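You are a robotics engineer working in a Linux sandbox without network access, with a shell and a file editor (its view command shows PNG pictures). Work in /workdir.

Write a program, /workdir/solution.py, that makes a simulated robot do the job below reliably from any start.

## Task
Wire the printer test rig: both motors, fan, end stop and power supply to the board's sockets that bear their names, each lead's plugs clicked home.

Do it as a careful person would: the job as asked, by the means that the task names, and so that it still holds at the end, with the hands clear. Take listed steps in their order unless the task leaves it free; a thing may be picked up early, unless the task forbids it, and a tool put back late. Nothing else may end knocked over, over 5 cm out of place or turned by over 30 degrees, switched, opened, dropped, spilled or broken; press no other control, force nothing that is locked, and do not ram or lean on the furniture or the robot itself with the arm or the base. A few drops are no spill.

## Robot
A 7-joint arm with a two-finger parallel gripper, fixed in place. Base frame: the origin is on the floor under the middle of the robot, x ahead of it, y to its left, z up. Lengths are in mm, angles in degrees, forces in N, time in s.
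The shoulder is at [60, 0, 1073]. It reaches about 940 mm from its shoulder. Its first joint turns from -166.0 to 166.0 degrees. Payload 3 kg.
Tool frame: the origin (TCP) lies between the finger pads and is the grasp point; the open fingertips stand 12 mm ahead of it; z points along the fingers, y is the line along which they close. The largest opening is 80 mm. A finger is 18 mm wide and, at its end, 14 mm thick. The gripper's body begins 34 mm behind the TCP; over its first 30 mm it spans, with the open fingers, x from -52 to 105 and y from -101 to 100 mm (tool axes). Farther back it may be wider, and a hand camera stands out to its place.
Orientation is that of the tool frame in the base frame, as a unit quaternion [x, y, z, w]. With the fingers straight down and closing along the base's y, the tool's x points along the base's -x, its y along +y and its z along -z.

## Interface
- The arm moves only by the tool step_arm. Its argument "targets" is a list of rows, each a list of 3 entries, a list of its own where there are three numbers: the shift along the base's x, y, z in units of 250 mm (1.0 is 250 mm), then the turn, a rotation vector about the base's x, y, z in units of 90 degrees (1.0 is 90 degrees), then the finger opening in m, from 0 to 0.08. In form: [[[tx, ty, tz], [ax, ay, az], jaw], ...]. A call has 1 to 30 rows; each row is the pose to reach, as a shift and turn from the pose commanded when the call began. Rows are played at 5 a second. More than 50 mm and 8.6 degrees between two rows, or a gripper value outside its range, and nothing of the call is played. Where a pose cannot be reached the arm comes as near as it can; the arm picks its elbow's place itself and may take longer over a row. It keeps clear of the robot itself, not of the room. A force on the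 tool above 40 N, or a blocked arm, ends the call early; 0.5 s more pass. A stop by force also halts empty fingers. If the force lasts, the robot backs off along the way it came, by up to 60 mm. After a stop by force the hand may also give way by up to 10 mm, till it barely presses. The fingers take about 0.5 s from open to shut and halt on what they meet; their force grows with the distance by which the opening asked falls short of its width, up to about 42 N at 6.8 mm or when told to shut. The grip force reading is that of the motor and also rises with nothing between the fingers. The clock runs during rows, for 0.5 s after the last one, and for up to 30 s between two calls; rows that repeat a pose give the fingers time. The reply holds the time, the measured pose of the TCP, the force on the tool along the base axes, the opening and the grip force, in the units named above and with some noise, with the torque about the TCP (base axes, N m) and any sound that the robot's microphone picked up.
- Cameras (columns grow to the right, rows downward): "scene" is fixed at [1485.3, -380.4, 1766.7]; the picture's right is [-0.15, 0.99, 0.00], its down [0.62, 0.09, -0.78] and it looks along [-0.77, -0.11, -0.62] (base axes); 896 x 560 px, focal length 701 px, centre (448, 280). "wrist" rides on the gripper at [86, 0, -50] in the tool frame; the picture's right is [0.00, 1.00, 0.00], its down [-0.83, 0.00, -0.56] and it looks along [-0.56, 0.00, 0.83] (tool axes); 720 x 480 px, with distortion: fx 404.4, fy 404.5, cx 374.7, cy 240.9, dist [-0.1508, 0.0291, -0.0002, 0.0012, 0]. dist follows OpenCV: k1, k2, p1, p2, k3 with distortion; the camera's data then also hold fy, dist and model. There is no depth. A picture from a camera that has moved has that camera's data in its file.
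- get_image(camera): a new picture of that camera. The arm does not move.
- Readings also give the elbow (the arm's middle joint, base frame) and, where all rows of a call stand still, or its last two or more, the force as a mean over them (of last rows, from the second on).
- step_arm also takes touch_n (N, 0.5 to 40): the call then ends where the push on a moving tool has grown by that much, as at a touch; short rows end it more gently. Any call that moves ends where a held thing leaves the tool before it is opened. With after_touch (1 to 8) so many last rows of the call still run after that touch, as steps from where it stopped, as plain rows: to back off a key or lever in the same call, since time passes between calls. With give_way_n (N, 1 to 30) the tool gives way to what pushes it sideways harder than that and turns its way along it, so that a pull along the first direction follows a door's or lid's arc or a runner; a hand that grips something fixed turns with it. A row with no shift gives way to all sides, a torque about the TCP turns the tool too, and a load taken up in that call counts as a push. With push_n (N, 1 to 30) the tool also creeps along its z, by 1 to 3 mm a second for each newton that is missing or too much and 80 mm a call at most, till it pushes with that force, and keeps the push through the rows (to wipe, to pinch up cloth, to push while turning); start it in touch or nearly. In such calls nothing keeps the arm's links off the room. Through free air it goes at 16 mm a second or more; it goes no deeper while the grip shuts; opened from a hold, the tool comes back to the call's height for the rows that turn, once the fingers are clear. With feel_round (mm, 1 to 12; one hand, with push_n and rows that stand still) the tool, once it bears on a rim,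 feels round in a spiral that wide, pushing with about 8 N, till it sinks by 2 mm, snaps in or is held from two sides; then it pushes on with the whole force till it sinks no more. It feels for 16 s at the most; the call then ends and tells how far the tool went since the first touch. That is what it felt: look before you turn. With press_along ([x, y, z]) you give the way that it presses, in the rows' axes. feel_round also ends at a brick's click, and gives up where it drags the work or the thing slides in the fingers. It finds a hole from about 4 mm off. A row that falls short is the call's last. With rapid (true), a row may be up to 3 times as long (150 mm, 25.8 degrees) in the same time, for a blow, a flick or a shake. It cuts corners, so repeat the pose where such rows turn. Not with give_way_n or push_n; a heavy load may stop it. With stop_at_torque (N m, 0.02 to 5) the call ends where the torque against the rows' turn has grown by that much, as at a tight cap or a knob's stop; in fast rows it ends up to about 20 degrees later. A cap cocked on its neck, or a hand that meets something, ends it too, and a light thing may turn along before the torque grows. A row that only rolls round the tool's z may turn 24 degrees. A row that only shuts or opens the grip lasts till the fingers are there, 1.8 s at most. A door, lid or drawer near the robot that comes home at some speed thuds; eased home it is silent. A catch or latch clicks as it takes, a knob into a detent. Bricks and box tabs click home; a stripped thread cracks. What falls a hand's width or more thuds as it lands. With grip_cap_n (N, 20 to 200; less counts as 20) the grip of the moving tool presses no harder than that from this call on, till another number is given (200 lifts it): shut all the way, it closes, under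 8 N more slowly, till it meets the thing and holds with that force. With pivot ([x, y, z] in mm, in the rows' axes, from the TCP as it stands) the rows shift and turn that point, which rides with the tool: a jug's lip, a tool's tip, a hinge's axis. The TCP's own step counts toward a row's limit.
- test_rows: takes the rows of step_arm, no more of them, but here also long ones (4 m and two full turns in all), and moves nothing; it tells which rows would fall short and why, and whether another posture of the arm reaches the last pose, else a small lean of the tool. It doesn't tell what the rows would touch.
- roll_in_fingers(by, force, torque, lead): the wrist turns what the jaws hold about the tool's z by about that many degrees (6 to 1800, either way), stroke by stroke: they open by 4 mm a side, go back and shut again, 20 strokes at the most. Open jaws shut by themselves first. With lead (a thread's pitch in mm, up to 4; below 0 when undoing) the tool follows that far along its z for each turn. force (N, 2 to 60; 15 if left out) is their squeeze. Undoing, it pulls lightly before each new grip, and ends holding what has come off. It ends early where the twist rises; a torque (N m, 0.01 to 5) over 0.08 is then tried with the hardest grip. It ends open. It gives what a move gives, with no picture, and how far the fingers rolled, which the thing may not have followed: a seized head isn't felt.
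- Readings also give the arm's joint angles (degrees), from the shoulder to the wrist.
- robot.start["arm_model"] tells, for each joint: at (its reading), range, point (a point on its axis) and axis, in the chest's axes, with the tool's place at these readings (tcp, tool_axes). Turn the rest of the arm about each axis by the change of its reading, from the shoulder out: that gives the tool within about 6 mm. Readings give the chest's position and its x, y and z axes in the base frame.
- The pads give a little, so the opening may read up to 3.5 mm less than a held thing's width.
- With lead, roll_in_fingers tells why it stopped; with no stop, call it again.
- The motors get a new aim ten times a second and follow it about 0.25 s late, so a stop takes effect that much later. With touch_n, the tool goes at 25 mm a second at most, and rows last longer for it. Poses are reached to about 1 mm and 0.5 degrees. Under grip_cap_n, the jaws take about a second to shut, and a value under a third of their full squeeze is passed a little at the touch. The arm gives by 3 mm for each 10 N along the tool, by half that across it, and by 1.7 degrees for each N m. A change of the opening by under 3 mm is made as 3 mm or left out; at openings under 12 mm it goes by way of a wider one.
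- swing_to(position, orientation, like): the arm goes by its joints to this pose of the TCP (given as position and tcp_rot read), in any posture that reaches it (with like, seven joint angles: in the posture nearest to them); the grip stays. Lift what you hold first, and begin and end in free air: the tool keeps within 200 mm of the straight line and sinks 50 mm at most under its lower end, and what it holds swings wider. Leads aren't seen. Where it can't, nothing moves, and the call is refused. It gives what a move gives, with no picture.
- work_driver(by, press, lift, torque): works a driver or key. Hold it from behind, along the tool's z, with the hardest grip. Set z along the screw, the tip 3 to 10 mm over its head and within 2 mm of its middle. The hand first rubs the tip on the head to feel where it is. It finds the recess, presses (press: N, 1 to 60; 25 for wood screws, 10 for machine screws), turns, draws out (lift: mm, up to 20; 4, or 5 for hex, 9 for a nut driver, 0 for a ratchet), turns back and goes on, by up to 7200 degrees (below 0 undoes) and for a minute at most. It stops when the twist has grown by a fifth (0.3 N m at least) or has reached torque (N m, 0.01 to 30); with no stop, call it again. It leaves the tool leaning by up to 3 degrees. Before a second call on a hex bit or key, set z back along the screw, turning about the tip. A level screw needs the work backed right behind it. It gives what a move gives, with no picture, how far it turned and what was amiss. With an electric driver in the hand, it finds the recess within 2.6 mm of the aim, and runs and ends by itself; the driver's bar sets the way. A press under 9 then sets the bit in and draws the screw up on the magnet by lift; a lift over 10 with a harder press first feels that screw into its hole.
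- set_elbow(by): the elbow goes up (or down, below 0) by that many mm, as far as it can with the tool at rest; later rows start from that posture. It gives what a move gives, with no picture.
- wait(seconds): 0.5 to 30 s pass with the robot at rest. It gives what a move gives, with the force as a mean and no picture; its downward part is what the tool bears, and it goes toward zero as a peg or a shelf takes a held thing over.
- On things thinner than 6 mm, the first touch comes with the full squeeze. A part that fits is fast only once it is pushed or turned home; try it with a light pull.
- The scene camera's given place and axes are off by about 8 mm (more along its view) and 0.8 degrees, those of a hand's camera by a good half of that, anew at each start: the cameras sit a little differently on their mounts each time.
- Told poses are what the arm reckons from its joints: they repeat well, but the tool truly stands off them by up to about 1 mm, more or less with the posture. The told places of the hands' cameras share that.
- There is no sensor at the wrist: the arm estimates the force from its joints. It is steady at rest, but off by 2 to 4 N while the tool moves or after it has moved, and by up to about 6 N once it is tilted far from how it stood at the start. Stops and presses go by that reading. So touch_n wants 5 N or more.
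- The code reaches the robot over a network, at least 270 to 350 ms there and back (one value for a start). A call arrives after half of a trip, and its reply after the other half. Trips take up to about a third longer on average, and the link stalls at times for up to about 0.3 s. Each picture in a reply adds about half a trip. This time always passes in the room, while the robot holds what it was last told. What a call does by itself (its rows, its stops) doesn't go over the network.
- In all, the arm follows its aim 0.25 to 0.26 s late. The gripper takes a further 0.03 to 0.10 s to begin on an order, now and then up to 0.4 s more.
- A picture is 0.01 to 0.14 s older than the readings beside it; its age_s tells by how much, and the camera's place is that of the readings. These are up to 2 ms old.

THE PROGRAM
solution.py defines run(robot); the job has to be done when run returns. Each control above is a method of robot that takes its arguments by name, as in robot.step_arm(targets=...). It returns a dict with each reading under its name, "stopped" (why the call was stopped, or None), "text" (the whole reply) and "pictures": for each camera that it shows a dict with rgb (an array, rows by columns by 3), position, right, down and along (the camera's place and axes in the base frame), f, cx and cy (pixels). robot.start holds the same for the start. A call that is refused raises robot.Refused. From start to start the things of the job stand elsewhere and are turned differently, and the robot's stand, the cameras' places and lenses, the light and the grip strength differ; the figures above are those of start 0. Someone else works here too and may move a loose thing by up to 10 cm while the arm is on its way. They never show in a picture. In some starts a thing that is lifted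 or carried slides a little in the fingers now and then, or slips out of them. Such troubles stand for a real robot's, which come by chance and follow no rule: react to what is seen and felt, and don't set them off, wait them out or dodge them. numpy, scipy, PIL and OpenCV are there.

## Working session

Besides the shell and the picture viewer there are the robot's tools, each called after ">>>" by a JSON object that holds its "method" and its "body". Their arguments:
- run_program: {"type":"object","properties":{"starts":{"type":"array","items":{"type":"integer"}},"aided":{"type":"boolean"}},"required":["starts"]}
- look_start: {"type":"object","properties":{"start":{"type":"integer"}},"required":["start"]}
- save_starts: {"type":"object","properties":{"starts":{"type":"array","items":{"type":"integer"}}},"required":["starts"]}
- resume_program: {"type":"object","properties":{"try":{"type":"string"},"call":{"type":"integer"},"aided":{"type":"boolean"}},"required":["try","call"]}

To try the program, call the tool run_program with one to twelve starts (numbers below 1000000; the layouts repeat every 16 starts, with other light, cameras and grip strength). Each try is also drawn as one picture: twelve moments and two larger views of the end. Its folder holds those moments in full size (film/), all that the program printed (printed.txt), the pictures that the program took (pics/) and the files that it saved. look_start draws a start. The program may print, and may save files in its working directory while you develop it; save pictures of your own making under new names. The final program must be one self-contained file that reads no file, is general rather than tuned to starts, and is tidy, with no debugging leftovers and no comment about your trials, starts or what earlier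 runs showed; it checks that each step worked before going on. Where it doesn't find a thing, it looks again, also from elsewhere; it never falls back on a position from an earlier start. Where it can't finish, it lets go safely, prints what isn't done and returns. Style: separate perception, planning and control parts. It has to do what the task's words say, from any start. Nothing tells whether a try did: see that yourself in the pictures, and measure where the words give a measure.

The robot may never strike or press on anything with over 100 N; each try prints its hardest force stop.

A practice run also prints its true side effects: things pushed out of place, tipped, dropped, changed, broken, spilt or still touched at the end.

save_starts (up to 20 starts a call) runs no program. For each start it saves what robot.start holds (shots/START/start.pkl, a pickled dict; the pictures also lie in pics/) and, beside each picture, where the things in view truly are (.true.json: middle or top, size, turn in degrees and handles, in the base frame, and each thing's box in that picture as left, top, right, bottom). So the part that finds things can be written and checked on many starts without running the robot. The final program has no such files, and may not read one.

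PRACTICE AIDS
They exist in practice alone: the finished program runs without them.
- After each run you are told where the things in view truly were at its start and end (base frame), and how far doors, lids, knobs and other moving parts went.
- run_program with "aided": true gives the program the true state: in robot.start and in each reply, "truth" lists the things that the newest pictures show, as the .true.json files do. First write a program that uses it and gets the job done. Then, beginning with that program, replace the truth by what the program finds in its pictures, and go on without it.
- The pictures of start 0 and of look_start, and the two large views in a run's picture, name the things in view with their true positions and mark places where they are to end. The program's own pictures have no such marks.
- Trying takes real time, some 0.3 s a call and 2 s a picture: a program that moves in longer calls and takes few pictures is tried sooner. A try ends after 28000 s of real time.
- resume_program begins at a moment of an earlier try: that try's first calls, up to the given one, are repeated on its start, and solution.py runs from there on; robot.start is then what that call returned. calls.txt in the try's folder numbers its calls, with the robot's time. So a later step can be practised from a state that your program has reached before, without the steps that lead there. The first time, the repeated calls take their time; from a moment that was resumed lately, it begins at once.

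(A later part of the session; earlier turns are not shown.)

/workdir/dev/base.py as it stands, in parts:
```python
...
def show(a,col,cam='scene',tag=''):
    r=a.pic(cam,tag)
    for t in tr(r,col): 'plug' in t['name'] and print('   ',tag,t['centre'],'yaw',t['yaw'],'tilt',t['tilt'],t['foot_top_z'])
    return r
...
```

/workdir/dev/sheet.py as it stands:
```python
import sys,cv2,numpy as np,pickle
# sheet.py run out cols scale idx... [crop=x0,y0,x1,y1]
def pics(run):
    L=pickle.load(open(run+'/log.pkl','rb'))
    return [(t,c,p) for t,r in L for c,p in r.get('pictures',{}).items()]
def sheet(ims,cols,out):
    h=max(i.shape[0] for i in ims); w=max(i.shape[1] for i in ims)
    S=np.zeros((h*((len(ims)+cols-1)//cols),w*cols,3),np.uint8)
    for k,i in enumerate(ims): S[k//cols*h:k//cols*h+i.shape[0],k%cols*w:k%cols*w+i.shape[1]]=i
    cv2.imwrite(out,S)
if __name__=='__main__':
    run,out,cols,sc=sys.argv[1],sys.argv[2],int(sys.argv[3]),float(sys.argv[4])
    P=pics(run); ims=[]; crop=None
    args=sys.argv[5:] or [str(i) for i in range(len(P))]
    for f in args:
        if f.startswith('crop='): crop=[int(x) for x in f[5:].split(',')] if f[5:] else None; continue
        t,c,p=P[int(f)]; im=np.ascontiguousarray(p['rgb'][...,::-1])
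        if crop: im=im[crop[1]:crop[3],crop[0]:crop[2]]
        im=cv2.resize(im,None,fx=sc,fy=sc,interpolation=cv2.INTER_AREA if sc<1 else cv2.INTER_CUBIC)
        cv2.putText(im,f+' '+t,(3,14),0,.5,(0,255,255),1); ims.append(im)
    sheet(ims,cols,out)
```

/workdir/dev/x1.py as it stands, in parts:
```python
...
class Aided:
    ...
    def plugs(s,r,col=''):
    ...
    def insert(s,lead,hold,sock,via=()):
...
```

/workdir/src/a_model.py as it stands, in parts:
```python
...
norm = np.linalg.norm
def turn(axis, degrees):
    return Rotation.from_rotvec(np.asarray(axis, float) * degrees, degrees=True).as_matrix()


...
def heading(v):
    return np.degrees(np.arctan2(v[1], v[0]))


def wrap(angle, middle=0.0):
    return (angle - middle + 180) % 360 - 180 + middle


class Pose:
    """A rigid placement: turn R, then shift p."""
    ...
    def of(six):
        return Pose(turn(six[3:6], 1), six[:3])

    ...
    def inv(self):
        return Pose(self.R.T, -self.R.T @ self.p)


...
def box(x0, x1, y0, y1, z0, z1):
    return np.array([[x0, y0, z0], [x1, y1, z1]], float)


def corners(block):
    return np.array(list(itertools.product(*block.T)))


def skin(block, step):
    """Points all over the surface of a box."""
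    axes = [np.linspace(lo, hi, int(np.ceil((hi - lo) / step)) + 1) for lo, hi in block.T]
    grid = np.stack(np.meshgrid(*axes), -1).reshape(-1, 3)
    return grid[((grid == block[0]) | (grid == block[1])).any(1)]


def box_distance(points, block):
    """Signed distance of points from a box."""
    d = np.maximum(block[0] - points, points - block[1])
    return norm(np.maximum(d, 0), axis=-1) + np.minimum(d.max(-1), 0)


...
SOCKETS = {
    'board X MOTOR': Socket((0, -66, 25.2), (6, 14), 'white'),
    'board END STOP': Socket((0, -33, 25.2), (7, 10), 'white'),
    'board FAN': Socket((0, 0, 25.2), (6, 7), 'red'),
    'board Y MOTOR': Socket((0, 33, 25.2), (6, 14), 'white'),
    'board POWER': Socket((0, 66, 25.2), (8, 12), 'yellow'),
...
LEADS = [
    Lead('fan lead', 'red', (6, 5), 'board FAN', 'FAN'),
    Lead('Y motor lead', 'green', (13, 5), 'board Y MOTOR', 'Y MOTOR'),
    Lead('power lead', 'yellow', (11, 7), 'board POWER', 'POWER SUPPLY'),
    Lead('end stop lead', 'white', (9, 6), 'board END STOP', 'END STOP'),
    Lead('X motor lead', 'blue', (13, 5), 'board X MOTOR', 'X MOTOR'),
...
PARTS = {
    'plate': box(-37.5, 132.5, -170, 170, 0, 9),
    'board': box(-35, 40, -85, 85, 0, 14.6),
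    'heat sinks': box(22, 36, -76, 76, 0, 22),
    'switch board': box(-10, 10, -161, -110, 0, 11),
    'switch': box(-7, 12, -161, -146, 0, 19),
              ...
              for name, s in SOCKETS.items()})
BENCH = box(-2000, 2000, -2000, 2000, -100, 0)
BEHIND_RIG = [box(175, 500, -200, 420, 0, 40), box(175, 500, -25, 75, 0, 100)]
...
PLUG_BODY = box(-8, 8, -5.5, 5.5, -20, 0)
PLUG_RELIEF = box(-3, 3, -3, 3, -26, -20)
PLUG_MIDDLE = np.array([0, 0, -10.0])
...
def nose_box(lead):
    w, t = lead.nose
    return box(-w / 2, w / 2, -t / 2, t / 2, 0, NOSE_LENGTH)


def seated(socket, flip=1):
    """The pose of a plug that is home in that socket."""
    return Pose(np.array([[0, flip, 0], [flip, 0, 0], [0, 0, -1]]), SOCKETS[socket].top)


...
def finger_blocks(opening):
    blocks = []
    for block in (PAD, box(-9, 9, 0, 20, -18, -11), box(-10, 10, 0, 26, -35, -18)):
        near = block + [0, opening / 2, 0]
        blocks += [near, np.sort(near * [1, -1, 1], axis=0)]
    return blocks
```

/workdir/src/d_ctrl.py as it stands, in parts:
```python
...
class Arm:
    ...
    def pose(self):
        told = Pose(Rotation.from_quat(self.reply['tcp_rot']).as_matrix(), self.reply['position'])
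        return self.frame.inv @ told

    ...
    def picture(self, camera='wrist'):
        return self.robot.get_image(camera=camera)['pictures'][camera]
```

View /workdir/v/a.png

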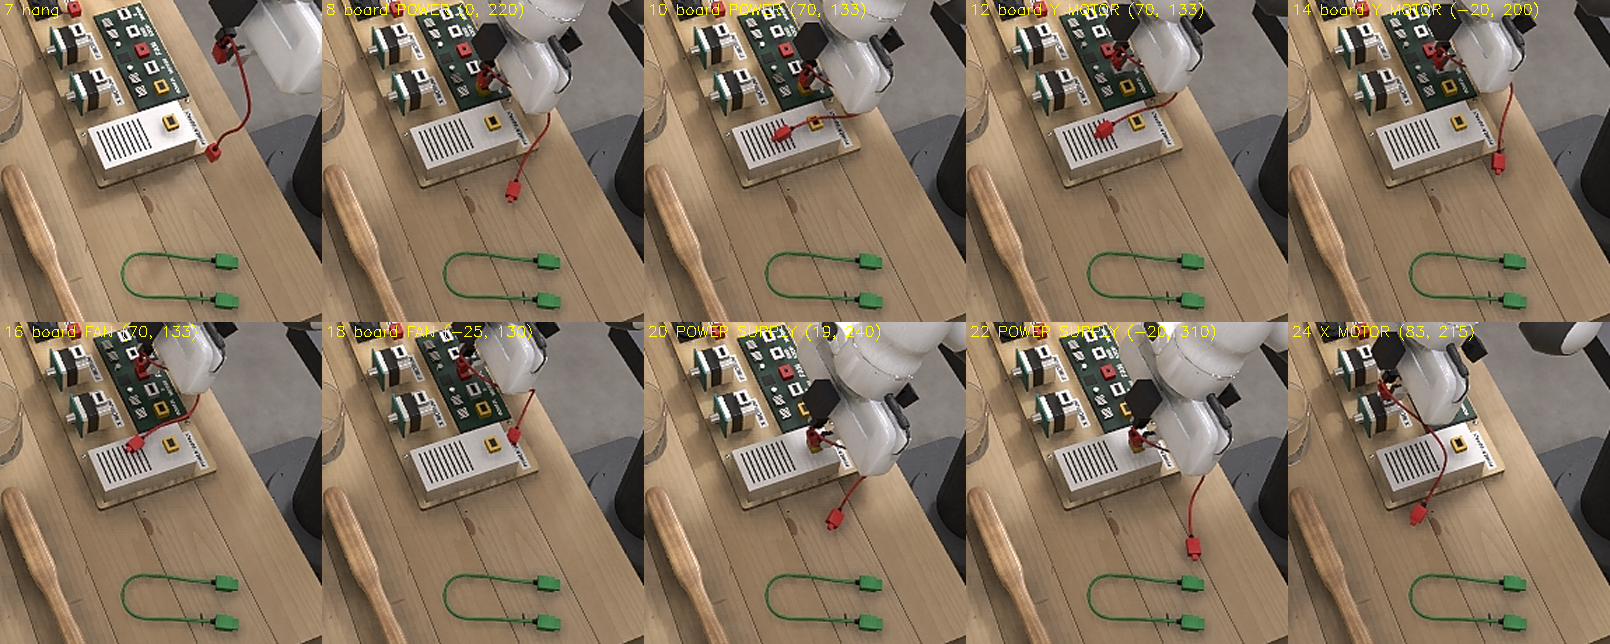

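View /workdir/v/b.png

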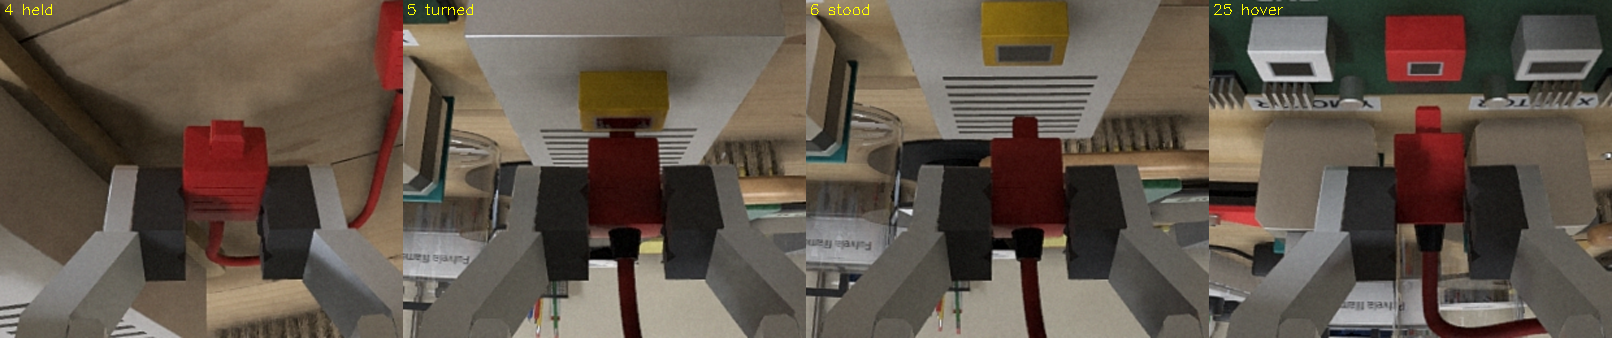

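```bash
cd /workdir && cat > src/b1_percept.py <<'E'


# ======================================================================================================
# Perception
# ======================================================================================================

BENCH_HEIGHT = 880                              # only where the search for the rig begins


def ramp(value, lo, hi):
    return np.clip((value - lo) / (hi - lo), 0, 1)


class View:
    """A picture with its camera, placed in the working frame."""

    def __init__(self, picture, frame=Pose(), mount=Pose(), gains=(1, 1, 1), opening=None):
        u, _, vt = np.linalg.svd(np.array([picture['right'], picture['down'], picture['along']]).T)
        self.told = Pose(u @ vt, picture['position'])
        self.pose = frame.inv @ self.told @ mount
        self.focal = np.array([picture['f'], picture.get('fy', picture['f'])])
        self.centre = np.array([picture['cx'], picture['cy']])
        self.dist = np.asarray(picture.get('dist', np.zeros(5)), float)
        self.rgb = np.asarray(picture['rgb'], np.float32) * np.float32(gains)
        self.size = np.array(self.rgb.shape[1::-1])
        self.maps = {}

    def pixels_of(self, local):
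        """Where points of the camera's own frame show."""
        x, y = (local[..., k] / np.maximum(local[..., 2], 1.0) for k in (0, 1))
        k1, k2, p1, p2, k3 = self.dist
        r = np.minimum(x * x + y * y, 2.5)
        gain = 1 + r * (k1 + r * (k2 + r * k3))
        bent = [x * gain + 2 * p1 * x * y + p2 * (r + 2 * x * x), y * gain + p1 * (r + 2 * y * y) + 2 * p2 * x * y]
        return np.stack(bent, -1) * self.focal + self.centre

    def project(self, points):
        return self.pixels_of(self.pose.inv(points))

    def rays(self, pixels):
        matrix = np.array([[self.focal[0], 0, self.centre[0]], [0, self.focal[1], self.centre[1]], [0, 0, 1]])
        flat = cv2.undistortPointsIter(np.asarray(pixels, float).reshape(-1, 1, 2), matrix, self.dist, None, None,
                                       (cv2.TERM_CRITERIA_COUNT, 12, 0))[:, 0]
        rays = np.c_[flat, np.ones(len(flat))] @ self.pose.R.T
        return rays / norm(rays, axis=1, keepdims=True)

    def scale(self, point):
        """Pixels to the millimetre at that point."""
        return self.focal[0] / max(1.0, self.pose.inv(point)[2])

    def shows(self, points, border=5):
        pixels = self.project(points)
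        return ((pixels > border) & (pixels < self.size - border)).all(-1)

    @staticmethod
    def read(image, pixels):
        flat = np.float32(pixels).reshape(-1, 2)
        padded = np.resize(flat, (len(flat) // 1000 + 1, 1000, 2))
        values = cv2.remap(image, padded, None, cv2.INTER_LINEAR).reshape(-1, *image.shape[2:])
        return values[:len(flat)].reshape(pixels.shape[:-1] + image.shape[2:])

    def sample(self, image, points):
        return self.read(image, self.project(points))

    def colour(self, name):
        """How much each pixel looks like that colour, from 0 to 1."""
        if name not in self.maps:
            soft = cv2.GaussianBlur(self.rgb, (0, 0), 0.7)
            hue, _, value = cv2.split(cv2.cvtColor(soft, cv2.COLOR_RGB2HSV))
            vivid = (value - soft.min(2)) / (value + 6)
            light = value / np.median(value)

            def near(middle, half):
                return ramp(abs(wrap(hue - middle)), half + 6, half - 6)

            self.maps = {
                'red': near(358, 17) * ramp(vivid, 0.36, 0.58),
                'yellow': near(46, 14) * ramp(vivid, 0.54, 0.72),
                'green': near(130, 45) * ramp(vivid, 0.2, 0.4),
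                'blue': near(220, 28) * ramp(vivid, 0.3, 0.52),
                'white': ramp(vivid, 0.25, 0.15) * ramp(light, 0.55, 0.8),
                'black': ramp(light, 0.5, 0.25) * ramp(vivid, 0.7, 0.45),
                'board': near(150, 50) * ramp(vivid, 0.1, 0.25) * ramp(light, 1.3, 0.9),
            }
        return self.maps[name]


# ---- the rig

def top_points(block, step, inset=0.0):
    x, y = (np.linspace(lo + inset, hi - inset, max(2, int((hi - lo) / step))) for lo, hi in block.T[:2])
    return np.stack(np.meshgrid(x, y, block[1, 2]), -1).reshape(-1, 3)


def rig_marks():
    """Points of the rig, in groups: the colour that they have and the group's weight."""
    def tops(colour):
        return np.concatenate([top_points(PARTS[n], 9, 1.5) for n, s in SOCKETS.items() if s.colour == colour])

    board = PARTS['board']
    around = top_points(board + [[-16, -16, 0], [16, 16, 0]], 12)
    return [('board', top_points(board, 14, 6), 1.5), ('board', around[box_distance(around, board) > 10], -1.0),
            ('red', tops('red'), 1.0), ('yellow', tops('yellow'), 1.0), ('white', tops('white'), 1.0),
            ('white', top_points(PARTS['supply'], 20, 5), 0.7), ('black', top_points(PARTS['fan'], 12, 5), 0.5)]


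RIG_MARKS = rig_marks()


def rig_pose(x, y, z, yaw):
    return Pose(turn(Z, yaw), (x, y, z))


def rig_search(view, around, reach, steps, blur):
    """The best (x, y, z, yaw) of the rig on a grid, and its score."""
    axes = [middle + np.arange(-half, half + 1e-6, step) for middle, half, step in zip(around, reach, steps)]
    places = np.stack(np.meshgrid(*axes[:3]), -1).reshape(-1, 1, 3)
    sigma = blur * view.scale(around[:3])
    maps = {name: cv2.GaussianBlur(view.colour(name), (0, 0), sigma) for name, _, _ in RIG_MARKS}
    scores = np.array([sum(weight * view.sample(maps[name], places + points @ turn(Z, yaw).T).mean(1)
                           for name, points, weight in RIG_MARKS) for yaw in axes[3]])
    i, j = np.unravel_index(np.argmax(scores), scores.shape)
    return np.r_[places[j, 0], axes[3][i]], scores[i, j]


def spot_rig(view):
    """The rig's rough (x, y, z, yaw) in the base frame from one picture, or None."""
    x, y = np.meshgrid(np.arange(-300, 1100, 5.0), np.arange(-1000, 1000, 5.0))
    plan = view.sample(view.colour('board'), np.stack([x, y, np.full_like(x, BENCH_HEIGHT + 15)], -1))
    plan = cv2.GaussianBlur(plan, (0, 0), 6) - cv2.GaussianBlur(plan, (0, 0), 16)
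    found = []
    for _ in range(4):
        k = np.unravel_index(np.argmax(plan), plan.shape)
        guess, _ = rig_search(view, [x[k], y[k], BENCH_HEIGHT, 0], (32, 32, 0, 180), (8, 8, 1, 8), 5)
        found.append(rig_search(view, guess, (9, 9, 20, 6), (3, 3, 10, 2), 2))
        plan[np.hypot(x - x[k], y - y[k]) < 90] = -1
    guess, score = max(found, key=lambda f: f[1])
    return guess if score > 2.0 else None


def find_mouth(view, name, place, reach):
    """The middle of a socket's mouth near that place, on the level of it, or None."""
    step, socket = 0.25, SOCKETS[name]
    def grid(half):
        return np.meshgrid(*(np.arange(-round(h / step), round(h / step) + 1) * step for h in half), indexing='ij')

    x, y = grid((7, 8.75))
    outside = np.maximum(abs(x) - socket.mouth[0] / 2, abs(y) - socket.mouth[1] / 2)
    template = np.float32(ramp(outside, -0.5, 0.8))
    x, y = grid((7 + reach, 8.75 + reach))
    points = place(np.stack([x, y, np.zeros_like(x)], -1) + socket.top)
    if not view.shows(points).all():
        return None
    mix = {'white': (0.3, 0.4, 0.3), 'red': (1, -0.7, 0), 'yellow': (0.5, 0.5, -0.9)}[socket.colour]
    match = cv2.matchTemplate(view.sample(view.rgb, points) @ np.float32(mix), template, cv2.TM_CCOEFF_NORMED)
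    i, j = np.unravel_index(np.argmax(match), match.shape)
    if match[i, j] < 0.72 or not (0 < i < match.shape[0] - 1 and 0 < j < match.shape[1] - 1):
        return None
    shift = [k + (a - c) / (2 * (a - 2 * b + c)) for k, (a, b, c) in ((i, match[i - 1:i + 2, j]), (j, match[i, j - 1:j + 2]))]
    return place(np.r_[np.array(shift) * step - reach, 0] + socket.top)


def survey_rig(pictures, guess):
    """The rig's frame, the hand camera's error on its mount and its colour gains; None if they don't fit."""
    views = [View(picture) for picture in pictures]
    places = [rig_pose(*rig_search(view, guess, (24, 24, 12, 3), (3, 3, 12, 1.5), 2)[0]) for view in views]
    state = np.r_[guess, np.zeros(6)]
    for reach in (7, 3):
        seen = []
        for view, place in zip(views, places):
            for name, socket in SOCKETS.items():
                mouth = find_mouth(view, name, place, reach)
                if mouth is not None:
                    seen.append((view, socket, view.project(mouth)))
        if len(seen) < 4 * len(views):
            return None

        def misses(s):
            rig, mount = rig_pose(*s[:4]), Pose.of(s[4:])
            return np.concatenate([view.pixels_of((view.told @ mount).inv(rig(socket.top))) - pixel
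                                   for view, socket, pixel in seen] + [s[4:7] / 30, s[7:] / 3])

        fit = least_squares(misses, state, loss='soft_l1', f_scale=0.4)
        state = fit.x
        places = [rig_pose(*state[:4])] * len(views)
        for view in views:
            view.pose = view.told @ Pose.of(state[4:])
    if np.median(abs(fit.fun)) > 0.6:
        return None
    rims = [view.sample(view.rgb, places[0](socket.top + np.array([[-5.8, 0, 0], [5.8, 0, 0]])))
            for view, socket, _ in seen if socket.colour == 'white']
    rims = np.concatenate(rims)
    tint = np.median(rims / rims.mean(1, keepdims=True), 0)
    DBG['survey'] = (len(seen), np.median(abs(fit.fun)), abs(fit.fun).max(), state, tint, seen, fit.fun)
    return places[0], Pose.of(state[4:]), 1 / tint
E
cat > dev/lib.py <<'E'
import sys,os,glob,json,pickle,time
sys.path.insert(0,'/workdir/dev')
DBG={}
for _f in sorted(glob.glob('/workdir/src/*.py')): exec(compile(open(_f).read(),_f,'exec'))
from sheet import sheet,pics
np.set_printoptions(precision=2,suppress=True,linewidth=200)
def bgr(v): return np.ascontiguousarray(np.clip(v.rgb,0,255).astype(np.uint8)[...,::-1])
E
cat > dev/t1.py <<'E'
from lib import *
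import lib
for s in range(16):
    d=pickle.load(open(f'shots/{s}/start.pkl','rb')); T=json.load(open(f'shots/{s}/pics/000_scene.true.json'))['things']
    o=f'{s:2d}'
    for c in ('scene','wrist'):
        t=time.time(); v=View(d['pictures'][c]); g=spot_rig(v)
        o+=f' {c} {g} '+(f'{rig_search(v,g,(0,0,0,0),(1,1,1,1),2)[1]:.2f}' if g is not None else '')+f' {time.time()-t:.1f}s'
    print(o,[ (t['name'][:9],t['centre'][:2]) for t in T if 'plug' not in t['name'] and 'lead' not in t['name']][:2])
P=pics('runs/003_start4')
for idx in (range(14),[0,1,2,3,4,5],[6,7,8,9,10,11]):
    t=time.time(); r=survey_rig([P[i][2] for i in idx],np.array([520,0,880,1.])); print(DBG['survey'][:5],time.time()-t)
E
python3 dev/t1.py
```

```text
 0 scene None  0.5s wrist [ 494. -361.  880.  -44.] 3.60 0.4s [('frame cor', [560.0, -600.0])]
 1 scene [712.   6. 880.   0.] 2.84 0.5s wrist None  0.4s []
 2 scene None  0.4s wrist [609. -13. 870.   0.] 3.48 0.4s []
 3 scene [ 623. -132.  900.    0.] 2.73 0.5s wrist [ 669. -106.  870.    0.] 3.83 0.4s []
 4 scene [504.  -7. 870.   0.] 2.64 0.4s wrist [516.  -3. 870.   0.] 3.65 0.4s [('glass was', [740.0, 20.0])]
 5 scene None  0.4s wrist [ 518. -110.  880.    0.] 3.75 0.4s []
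 6 scene [ 610. -127.  860.    0.] 2.77 0.4s wrist [ 619. -105.  870.    0.] 3.93 0.4s []
 7 scene [606. -37. 880.   0.] 2.59 0.5s wrist [619. -68. 870.   0.] 3.69 0.4s [('wire brus', [840.0, 190.0])]
 8 scene [ 580. -104.  870.    0.] 3.29 0.4s wrist [ 561. -112.  880.    0.] 3.47 0.4s []
 9 scene None  0.4s wrist [ 561. -109.  870.    2.] 3.62 0.5s [('frame cor', [770.0, -228.0])]
10 scene [664.  88. 880.   0.] 3.33 0.5s wrist [654.  97. 870.   0.] 3.42 0.4s []
11 scene None  0.4s wrist [614.  44. 870.   0.] 3.69 0.4s []
12 scene [577. 112. 890.   0.] 2.69 0.4s wrist [561.  96. 880.   0.] 3.54 0.4s []
13 scene [611.  49. 860.   0.] 2.70 0.4s wrist [613.  42. 880.   0.] 3.80 0.4s []
14 scene [-312. -489.  880.   88.] 2.07 0.4s wrist [710.  93. 880.   0.] 3.32 0.4s []
15 scene None  0.4s wrist [621.  -3. 870.   0.] 3.71 0.4s [('frame cor', [820.0, -128.0])]
(127, np.float64(0.15436474544651446), np.float64(0.8410998790260749), array([513.93,  -3.84, 879.76,   0.05,  -4.66,   2.48, -10.8 ,  -0.07,   0.26,   0.35]), array([0.99, 1.  , 1.02], dtype=float32)) 2.6817004680633545
(48, np.float64(0.15247656161216128), np.float64(0.6640846745900717), array([513.04,  -1.33, 879.18,   0.05,  -2.23,   1.25, -10.38,  -0.14,   0.28,   0.35]), array([0.99, 1.  , 1.02], dtype=float32)) 1.2165608406066895
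(60, np.float64(0.13321752301193612), np.float64(0.5299134121715952), array([514.  ,  -3.65, 879.96,  -0.04,  -4.29,   2.84, -10.96,  -0.03,   0.2 ,   0.43]), array([0.99, 1.  , 1.01], dtype=float32)) 1.1433796882629395
```

```bash
cd /workdir && cat > dev/t2.py <<'E'
from lib import *
ims=[]
for s in (0,2,5,9,11,14,15,1):
    d=pickle.load(open(f'shots/{s}/start.pkl','rb'))
    v=View(d['pictures']['scene']); im=bgr(v); m=(np.dstack([v.colour('white'),v.colour('board'),v.colour('red')])*255).astype(np.uint8)
    ims.append(cv2.resize(np.hstack([im,m]),None,fx=.5,fy=.5,interpolation=cv2.INTER_AREA))
sheet(ims,2,'v/a.png')
E
python3 dev/t2.py
```

```text
(no output)
```

View /workdir/v/a.png

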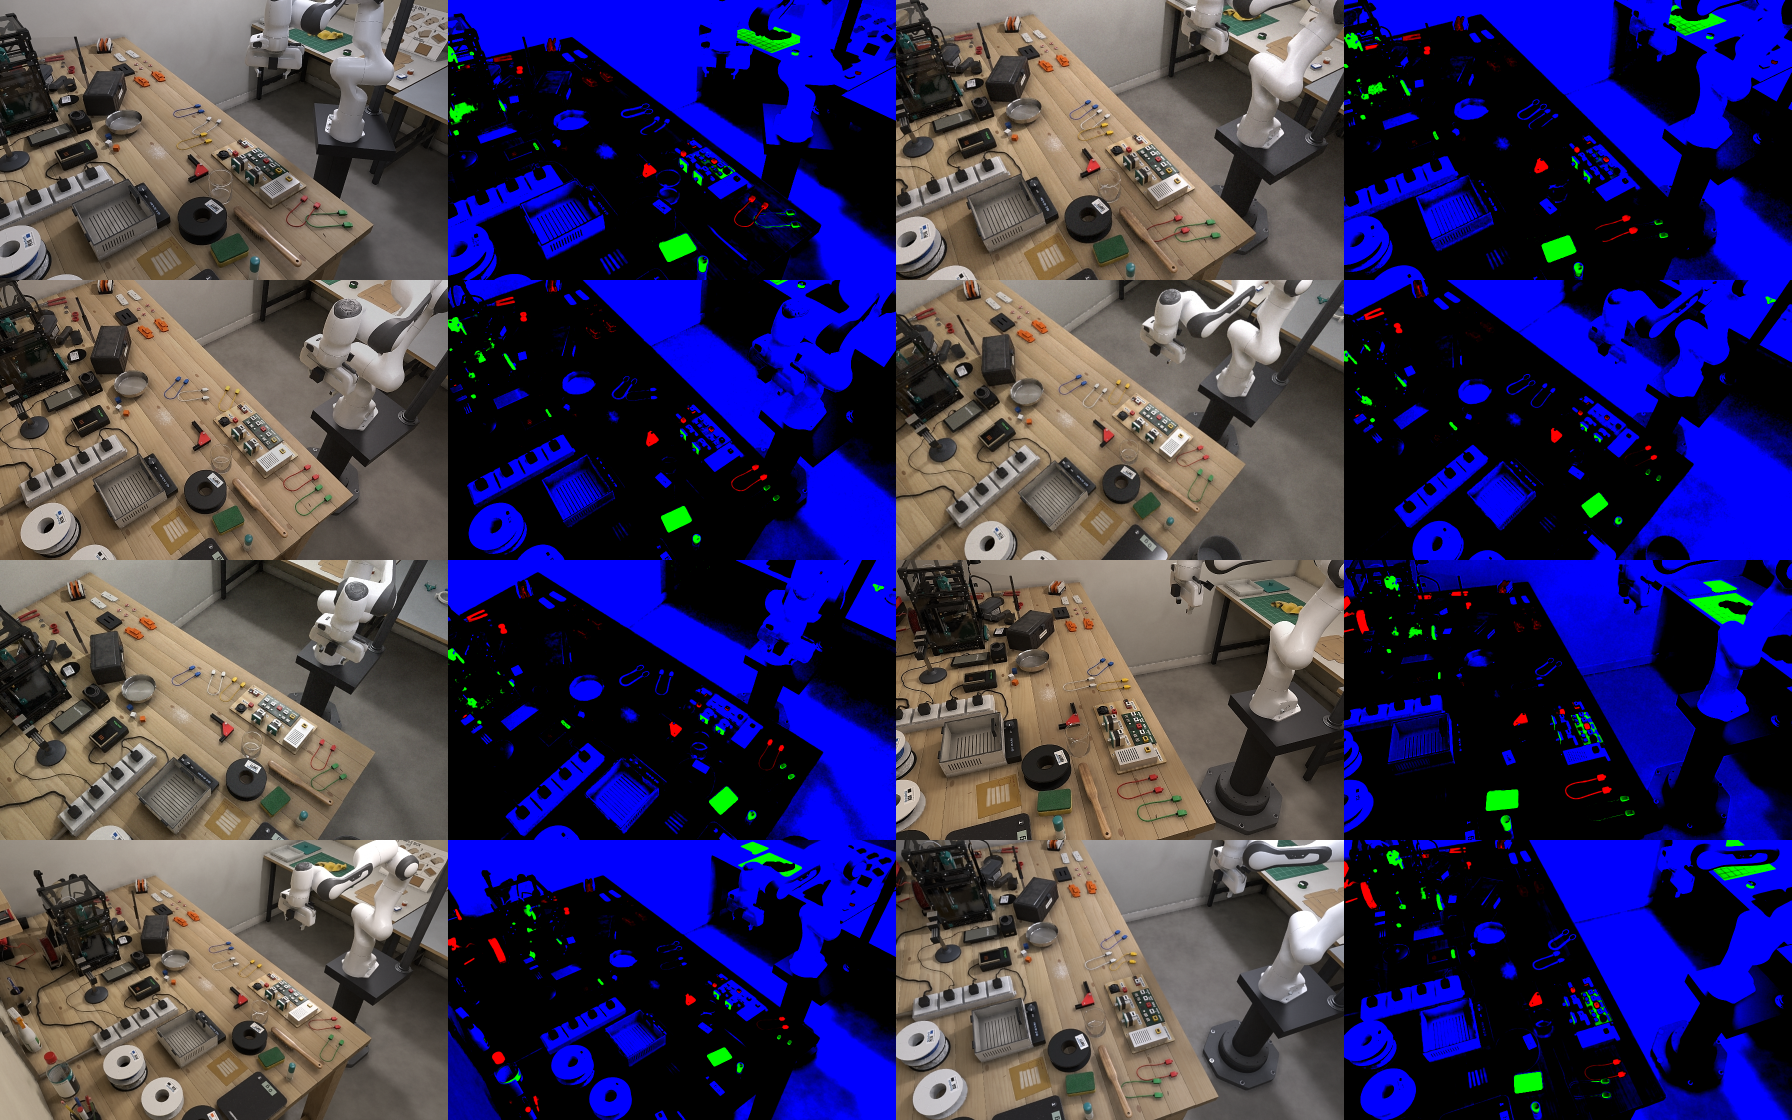

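```bash
cd /workdir && python3 - <<'E'
s=open('src/b1_percept.py').read()
s=s.replace("return guess if score > 2.0 else None","return guess if score > 2.7 else None")
s=s.replace("gains=(1, 1, 1), opening=None):","gains=(1, 1, 1), hand=None):")
s=s.replace("""        self.maps = {}

""","""        self.maps = {}
        self.free = np.ones(self.rgb.shape[:2], np.float32)
        if hand is not None:
            self.hide_fingers(*hand)

    def hide_fingers(self, tool, opening):
        links = [box(-12, 12, opening / 2, opening / 2 + 45, -45, -16) * [1, side, 1] for side in (1, -1)]
        for block in finger_blocks(opening) + links:
            outline = cv2.convexHull(np.int32(self.project(tool(skin(np.sort(block, axis=0), 8)))))
            cv2.fillConvexPoly(self.free, outline, 0)
        self.free = cv2.erode(self.free, np.ones((9, 9), np.uint8))

""",1)
open('src/b1_percept.py','w').write(s)
E
cat > src/b2_plugs.py <<'E'


# ---- loose plugs

Sighting = namedtuple('Sighting', 'pose score')

LOOKALIKES = {colour: [PARTS[n] for n, s in SOCKETS.items() if s.colour == colour] for colour in ('red', 'yellow', 'white')}
LOOKALIKES['red'] += [PARTS['switch board']]
LOOKALIKES['white'] += [PARTS[n] for n in ('supply', 'left motor', 'right motor', 'heat sinks')] + LABELS
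LOOKALIKES['green'] = [PARTS['board']] + [PARTS[n] + [[39, -2, 0], [2, 2, 2]] for n in ('left motor', 'right motor')]
LOOKALIKES['blue'] = []


def first_hit(origin, rays, blocks):
    """How far each ray goes till it meets one of the boxes."""
    hit = np.full(len(rays), np.inf)
    for block in blocks:
        t = (block[:, None] - origin) / np.where(rays == 0, 1e-9, rays)
        near, far = t.min(0).max(1), t.max(0).min(1)
        hit = np.minimum(hit, np.where((near < far) & (near > 0), near, np.inf))
    return hit


def blobs(view, colour):
    """Rays to the patches of that colour that have about a plug's size; cords are too thin to count."""
    ahead = view.pose.R[:, 2]
    scale = view.scale(view.pose.p + ahead * (view.pose.p[2] - 20) / max(0.4, -ahead[2]))
    disc = cv2.getStructuringElement(cv2.MORPH_ELLIPSE, (int(3.3 * scale) * 2 + 1,) * 2)
    mask = cv2.morphologyEx(np.uint8(view.colour(colour) * view.free > 0.5), cv2.MORPH_CLOSE, np.ones((3, 3), np.uint8))
    _, _, stats, middles = cv2.connectedComponentsWithStats(cv2.morphologyEx(mask, cv2.MORPH_OPEN, disc))
    area = stats[:, cv2.CC_STAT_AREA] / scale ** 2
    middles = middles[(area > 50) & (area < 1800)]
    return view.rays(middles) if len(middles) else np.zeros((0, 3))


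def plug_places(views, colour):
    """Places above the bench where two views agree on a plug-sized patch of that colour."""
    rays = [blobs(view, colour) for view in views]
    found = []
    for i, j in itertools.combinations(range(len(views)), 2):
        a, b = views[i].pose.p, views[j].pose.p
        for u, v in itertools.product(rays[i], rays[j]):
            s, t = np.linalg.lstsq(np.c_[u, -v], b - a, rcond=None)[0]
            place, gap = (a + s * u + b + t * v) / 2, norm(a + s * u - b - t * v)
            inside = any(box_distance(place, block) < 2.5 for block in LOOKALIKES[colour])
            if gap < 5 and min(s, t) > 60 and -8 < place[2] < 130 and not inside:
                found.append((gap - norm(a - b) / 50, place))
    places = []
    for _, place in sorted(found, key=lambda f: f[0]):
        if all(norm(place - other) > 11 for other in places):
            places.append(place)
    return places


def outline_distance(pixels, points):
    """About how far each pixel lies outside the convex outline of the points."""
    hull = points[cv2.convexHull(np.float32(points), returnPoints=False)[:, 0]]
    edges = np.roll(hull, -1, 0) - hull
    normals = edges[:, ::-1] * [1, -1] / (norm(edges, axis=1, keepdims=True) + 1e-9)
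    return (normals @ pixels.T - (hull * normals).sum(1)[:, None]).max(0)


class PlugModel:
    """A plug as rounded boxes: body, nose, black strain relief and the cord's beginning."""

    def __init__(self, lead):
        parts = [(PLUG_BODY, 1.0), (nose_box(lead) + [[0, 0, -2], [0, 0, 0]], 0.7),
                 (PLUG_RELIEF, 1.5), (box(-1.75, 1.75, -1.75, 1.75, -33, -26), 0.9)]
        self.cores = np.array([corners(block + [[r], [-r]]) for block, r in parts])
        self.radii = np.array([r for _, r in parts])
        self.colour = lead.colour


class Patch:
    """The part of a view round a place, for comparing with a plug's outline."""

    def __init__(self, view, place, model, mm):
        self.view, self.model, self.scale = view, model, view.scale(place)
        self.soft = max(1.2, mm * self.scale)
        steps = np.arange(-27, 27.1, mm) * self.scale
        pixels = np.stack(np.meshgrid(steps, steps), -1).reshape(-1, 2)
        self.pixels = pixels[norm(pixels, axis=1) < 27.1 * self.scale] + view.project(place)
        rays, origin = view.rays(self.pixels), view.pose.p
        solid = first_hit(origin, rays, PARTS.values())
        alike = first_hit(origin, rays, [block + [[-1], [1]] for block in LOOKALIKES[model.colour]])
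        usable = (solid > norm(place - origin) - 6) & ~(np.isfinite(alike) & (alike <= solid))
        self.weight = view.read(view.free, self.pixels) * usable
        self.colour, self.black = (view.read(view.colour(name), self.pixels) for name in (model.colour, 'black'))

    def draw(self, pose, grow=0.0):
        """Where the lead's colour and the black should show."""
        outlines = self.view.project(pose(self.model.cores))
        body, nose, relief, cord = (ramp(outline_distance(self.pixels, points) - (r + grow) * self.scale, self.soft, -self.soft)
                                    for points, r in zip(outlines, self.model.radii))
        solid = np.maximum(body, nose)
        if pose.R[:, 2] @ (pose.p - self.view.pose.p) > 0:
            return np.maximum(solid * (1 - relief), cord), relief * (1 - cord)
        return np.maximum(solid, cord * (1 - relief)), relief * (1 - solid)

    def misses(self, pose):
        colour, black = self.draw(pose)
        return np.r_[(colour - self.colour) * self.weight, 0.7 * black * (1 - self.black) * self.weight]

    def agreement(self, pose):
        """The share of the plug that is in sight, and how well its outline fits there (1 at best)."""
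        inner, wide = self.draw(pose, -0.5)[0], sum(self.draw(pose, 3.0))
        ring = np.clip(wide - sum(self.draw(pose, 0.7)), 0, 1) * self.weight
        seen = inner * self.weight
        return seen.sum() / (inner.sum() + 1), seen @ self.colour / (seen.sum() + 1) - ring @ self.colour / (ring.sum() + 1)


def plug_turns():
    """A coarse spread of the ways that a plug can be turned."""
    for dip, count in ((-30, 12), (0, 18), (25, 16), (50, 12), (75, 6)):
        for yaw, roll in itertools.product(np.arange(count) * 360 / count, (90, 45, 0, -45)):
            yield turn(Z, yaw) @ turn(Y, 90 + dip) @ turn(Z, roll)


PLUG_TURNS = list(plug_turns())


def settle(patches, pose, rounds):
    """The pose near that one whose outline fits the patches best, and what is left of the misfit."""
    middle = pose(PLUG_MIDDLE)

    def moved(six):
        R = turn(six[3:], 5) @ pose.R
        return Pose(R, middle + six[:3] - R @ PLUG_MIDDLE)

    def misses(six):
        trial = moved(six)
        sunk = min(0.0, trial(corners(PLUG_BODY))[:, 2].min() + 0.5)
        return np.concatenate([patch.misses(trial) for patch in patches] + [[sunk], six * 0.03])

    six, miss = np.zeros(6), misses(np.zeros(6))
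    for _ in range(rounds):
        slope = np.array([(misses(six + step) - miss) / 0.15 for step in np.eye(6) * 0.15])
        step = np.linalg.solve(slope @ slope.T + 0.3 * np.eye(6), -slope @ miss)
        tries = [(misses(six + step * k), six + step * k) for k in (2.0, 1.0, 0.4)]
        better, there = min(tries, key=lambda t: t[0] @ t[0])
        if better @ better > miss @ miss - 0.02:
            break
        miss, six = better, there
    return moved(six), miss @ miss


def refine_plug(views, lead, pose):
    """A plug's pose from the views that show it, starting at that pose."""
    model, middle = PlugModel(lead), pose(PLUG_MIDDLE)
    patches = [Patch(view, middle, model, 0.6) for view in views if view.shows(middle)]
    pose, _ = settle(patches, pose, 8)
    fits = [fit for share, fit in (patch.agreement(pose) for patch in patches) if share > 0.5]
    return Sighting(pose, (np.mean(fits) + min(fits)) / 2 if len(fits) > 1 else 0.0)


def fit_plug(views, lead, place):
    """The plug at about that place, whichever way it is turned."""
    model = PlugModel(lead)
    patches = [Patch(view, place, model, 1.3) for view in views if view.shows(place)]
    poses = [Pose(R, place - R @ (PLUG_MIDDLE + Z)) for R in PLUG_TURNS]
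    costs = [sum(norm(patch.misses(pose)) ** 2 for patch in patches) for pose in poses]
    starts = []
    for k in np.argsort(costs):
        if all(norm(poses[k].R[:, 2] - s.R[:, 2]) > 0.6 or abs(poses[k].R[:, 0] @ s.R[:, 0]) < 0.8 for s in starts):
            starts.append(poses[k])
            if len(starts) == 6:
                break
    pose, _ = min((settle(patches, start, 8) for start in starts), key=lambda fit: fit[1])
    return refine_plug(views, lead, pose)


def find_plugs(views, lead, taken=()):
    """The loose plugs of that lead that the views show; those in the sockets named are left out."""
    found = []
    for place in plug_places(views, lead.colour)[:8]:
        known = [seated(name) for name in taken] + [s.pose for s in found]
        if all(norm(place - pose(PLUG_MIDDLE)) > 14 for pose in known) and colour_fill(views, lead.colour, place) > 0.6:
            sighting = fit_plug(views, lead, place)
            if sighting.score > 0.55:
                found.append(sighting)
    return sorted(found, key=lambda s: -s.score)[:2]


def colour_fill(views, colour, place):
    """How much of that colour the views show round a place."""
    ball = place + corners(box(-2.5, 2.5, -2.5, 2.5, -2.5, 2.5))
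    return np.mean([view.sample(view.colour(colour), ball).mean() for view in views
                    if view.sample(view.free, place[None])[0] > 0.5] or [0])


def leads_near(views, plug):
    """Points round a plug, clear of it, that all views show in a lead's colour: cords and other plugs."""
    middle = plug(PLUG_MIDDLE)
    side, up = np.arange(-40, 40, 2.0), np.arange(max(2, middle[2] - 14), middle[2] + 12, 3.0)
    points = np.stack(np.meshgrid(middle[0] + side, middle[1] + side, up), -1).reshape(-1, 3)
    points = points[box_distance(plug.inv(points), box(-8, 8, -5.5, 5.5, -34, 7)) > 3.5]
    for block in PARTS.values():
        points = points[box_distance(points, block) > 1.5]
    views = [view for view in views if view.shows(middle, 30)]
    hits = [np.min([view.sample(np.maximum(view.colour(lead.colour), 1 - view.free), points) for view in views], 0)
            for lead in LEADS]
    return points[np.max(hits, 0) > 0.6]
E
python3 - <<'E'
s=open('/workdir/src/a_model.py').read()
s=s.replace("BENCH = box(","""LABELS = [box(-27, -14, -157, -101, 0, 9.2), box(-27, -14, 102, 164, 0, 9.2), box(55, 69, -150, -117, 0, 9.2),
          box(54, 68, -67, -9, 0, 9.2), box(54, 68, 13, 71, 0, 9.2), box(-32, -10, -80, 82, 0, 14.8)]
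BENCH = box(""")
open('/workdir/src/a_model.py','w').write(s)
E
cat >> dev/lib.py <<'E'
def overlay(v,lead,pose,half=30,size=200,txt=''):
    m=PlugModel(lead); c=v.project(pose(PLUG_MIDDLE)); h=half*v.scale(pose(PLUG_MIDDLE)); k=size/(2*h)
    M=np.array([[k,0,size/2-k*c[0]],[0,k,size/2-k*c[1]]]); im=cv2.warpAffine(bgr(v),M,(size,size),flags=cv2.INTER_CUBIC)
    for b in (PLUG_BODY,nose_box(lead)):
        q=v.project(pose(corners(b)))@M[:,:2].T+M[:,2]
        for i in range(8):
            for j in (1,2,4):
                if not i&j: cv2.line(im,tuple(np.int32(q[i]*16)),tuple(np.int32(q[i|j]*16)),(255,255,0),1,cv2.LINE_AA,4)
    cv2.putText(im,txt,(2,12),0,.4,(0,255,255)); return im
E
cat > dev/t3.py <<'E'
from lib import *
P=pics('runs/003_start4')
rig,mount,gains=survey_rig([P[i][2] for i in range(14)],np.array([520,0,880,1.]))
T=json.load(open('shots/4/pics/000_scene.true.json'))['things']
ims=[]
for lead in LEADS:
    idx={'red':[14,15,16],'green':[14,15,16]}.get(lead.colour,[19,20,21])
    V=[View(P[i][2],rig,mount,gains) for i in idx]
    t=time.time(); F=find_plugs(V,lead); print(lead.colour,len(plug_places(V,lead.colour)),round(time.time()-t,1),[v.pose.p for v in V] if lead.colour in('red','blue') else '')
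    for f in F:
        c=rig(f.pose([0,0,-9.5])); tt=min((x for x in T if x['name'].endswith('plug')),key=lambda x:norm(c-x['centre']))
        print('  ',c-tt['centre'],round(heading(f.pose.R[:,2])+90-360-tt['yaw'])%360,f.pose.R[2],round(f.score,2),len(leads_near(V,f.pose)))
        ims+=[overlay(v,lead,f.pose) for v in V[:2]]
sheet(ims,8,'v/a.png')
E
python3 dev/t3.py
```

```text
red 2 1.4 [array([-89.3 , 269.85, 181.57]), array([-55.54, 230.12, 131.67]), array([-55.15, 329.82, 131.77])]
   [0.55 1.6  0.46] 0 [0.03 1.   0.  ] 0.95 212
   [1.37 1.73 0.09] 1 [-0.    1.   -0.01] 0.94 85
green 2 1.4 
   [0.62 0.84 0.02] 0 [-0.    1.    0.01] 0.95 297
   [0.85 1.46 0.41] 0 [0.07 1.   0.01] 0.95 390
yellow 2 0.9 
   [ 2.37  1.73 -0.23] 0 [-0.04  1.   -0.03] 0.94 268
   [2.36 0.71 0.02] 0 [0.06 1.   0.  ] 0.92 200
white 4 2.2 
   [-17.39   3.68  17.04] 340 [-0.66  0.7   0.28] 0.8 490
blue 2 1.0 [array([-89.44, 229.74, 181.26]), array([-144.19, -280.31,  182.26]), array([-110.58, -280.04,  131.46])]
   [ 2.22  1.4  -0.11] 358 [-0.06  1.    0.05] 0.88 295
   [-4.78  4.79  4.3 ] 2 [-0.94 -0.02  0.33] 0.87 620
```

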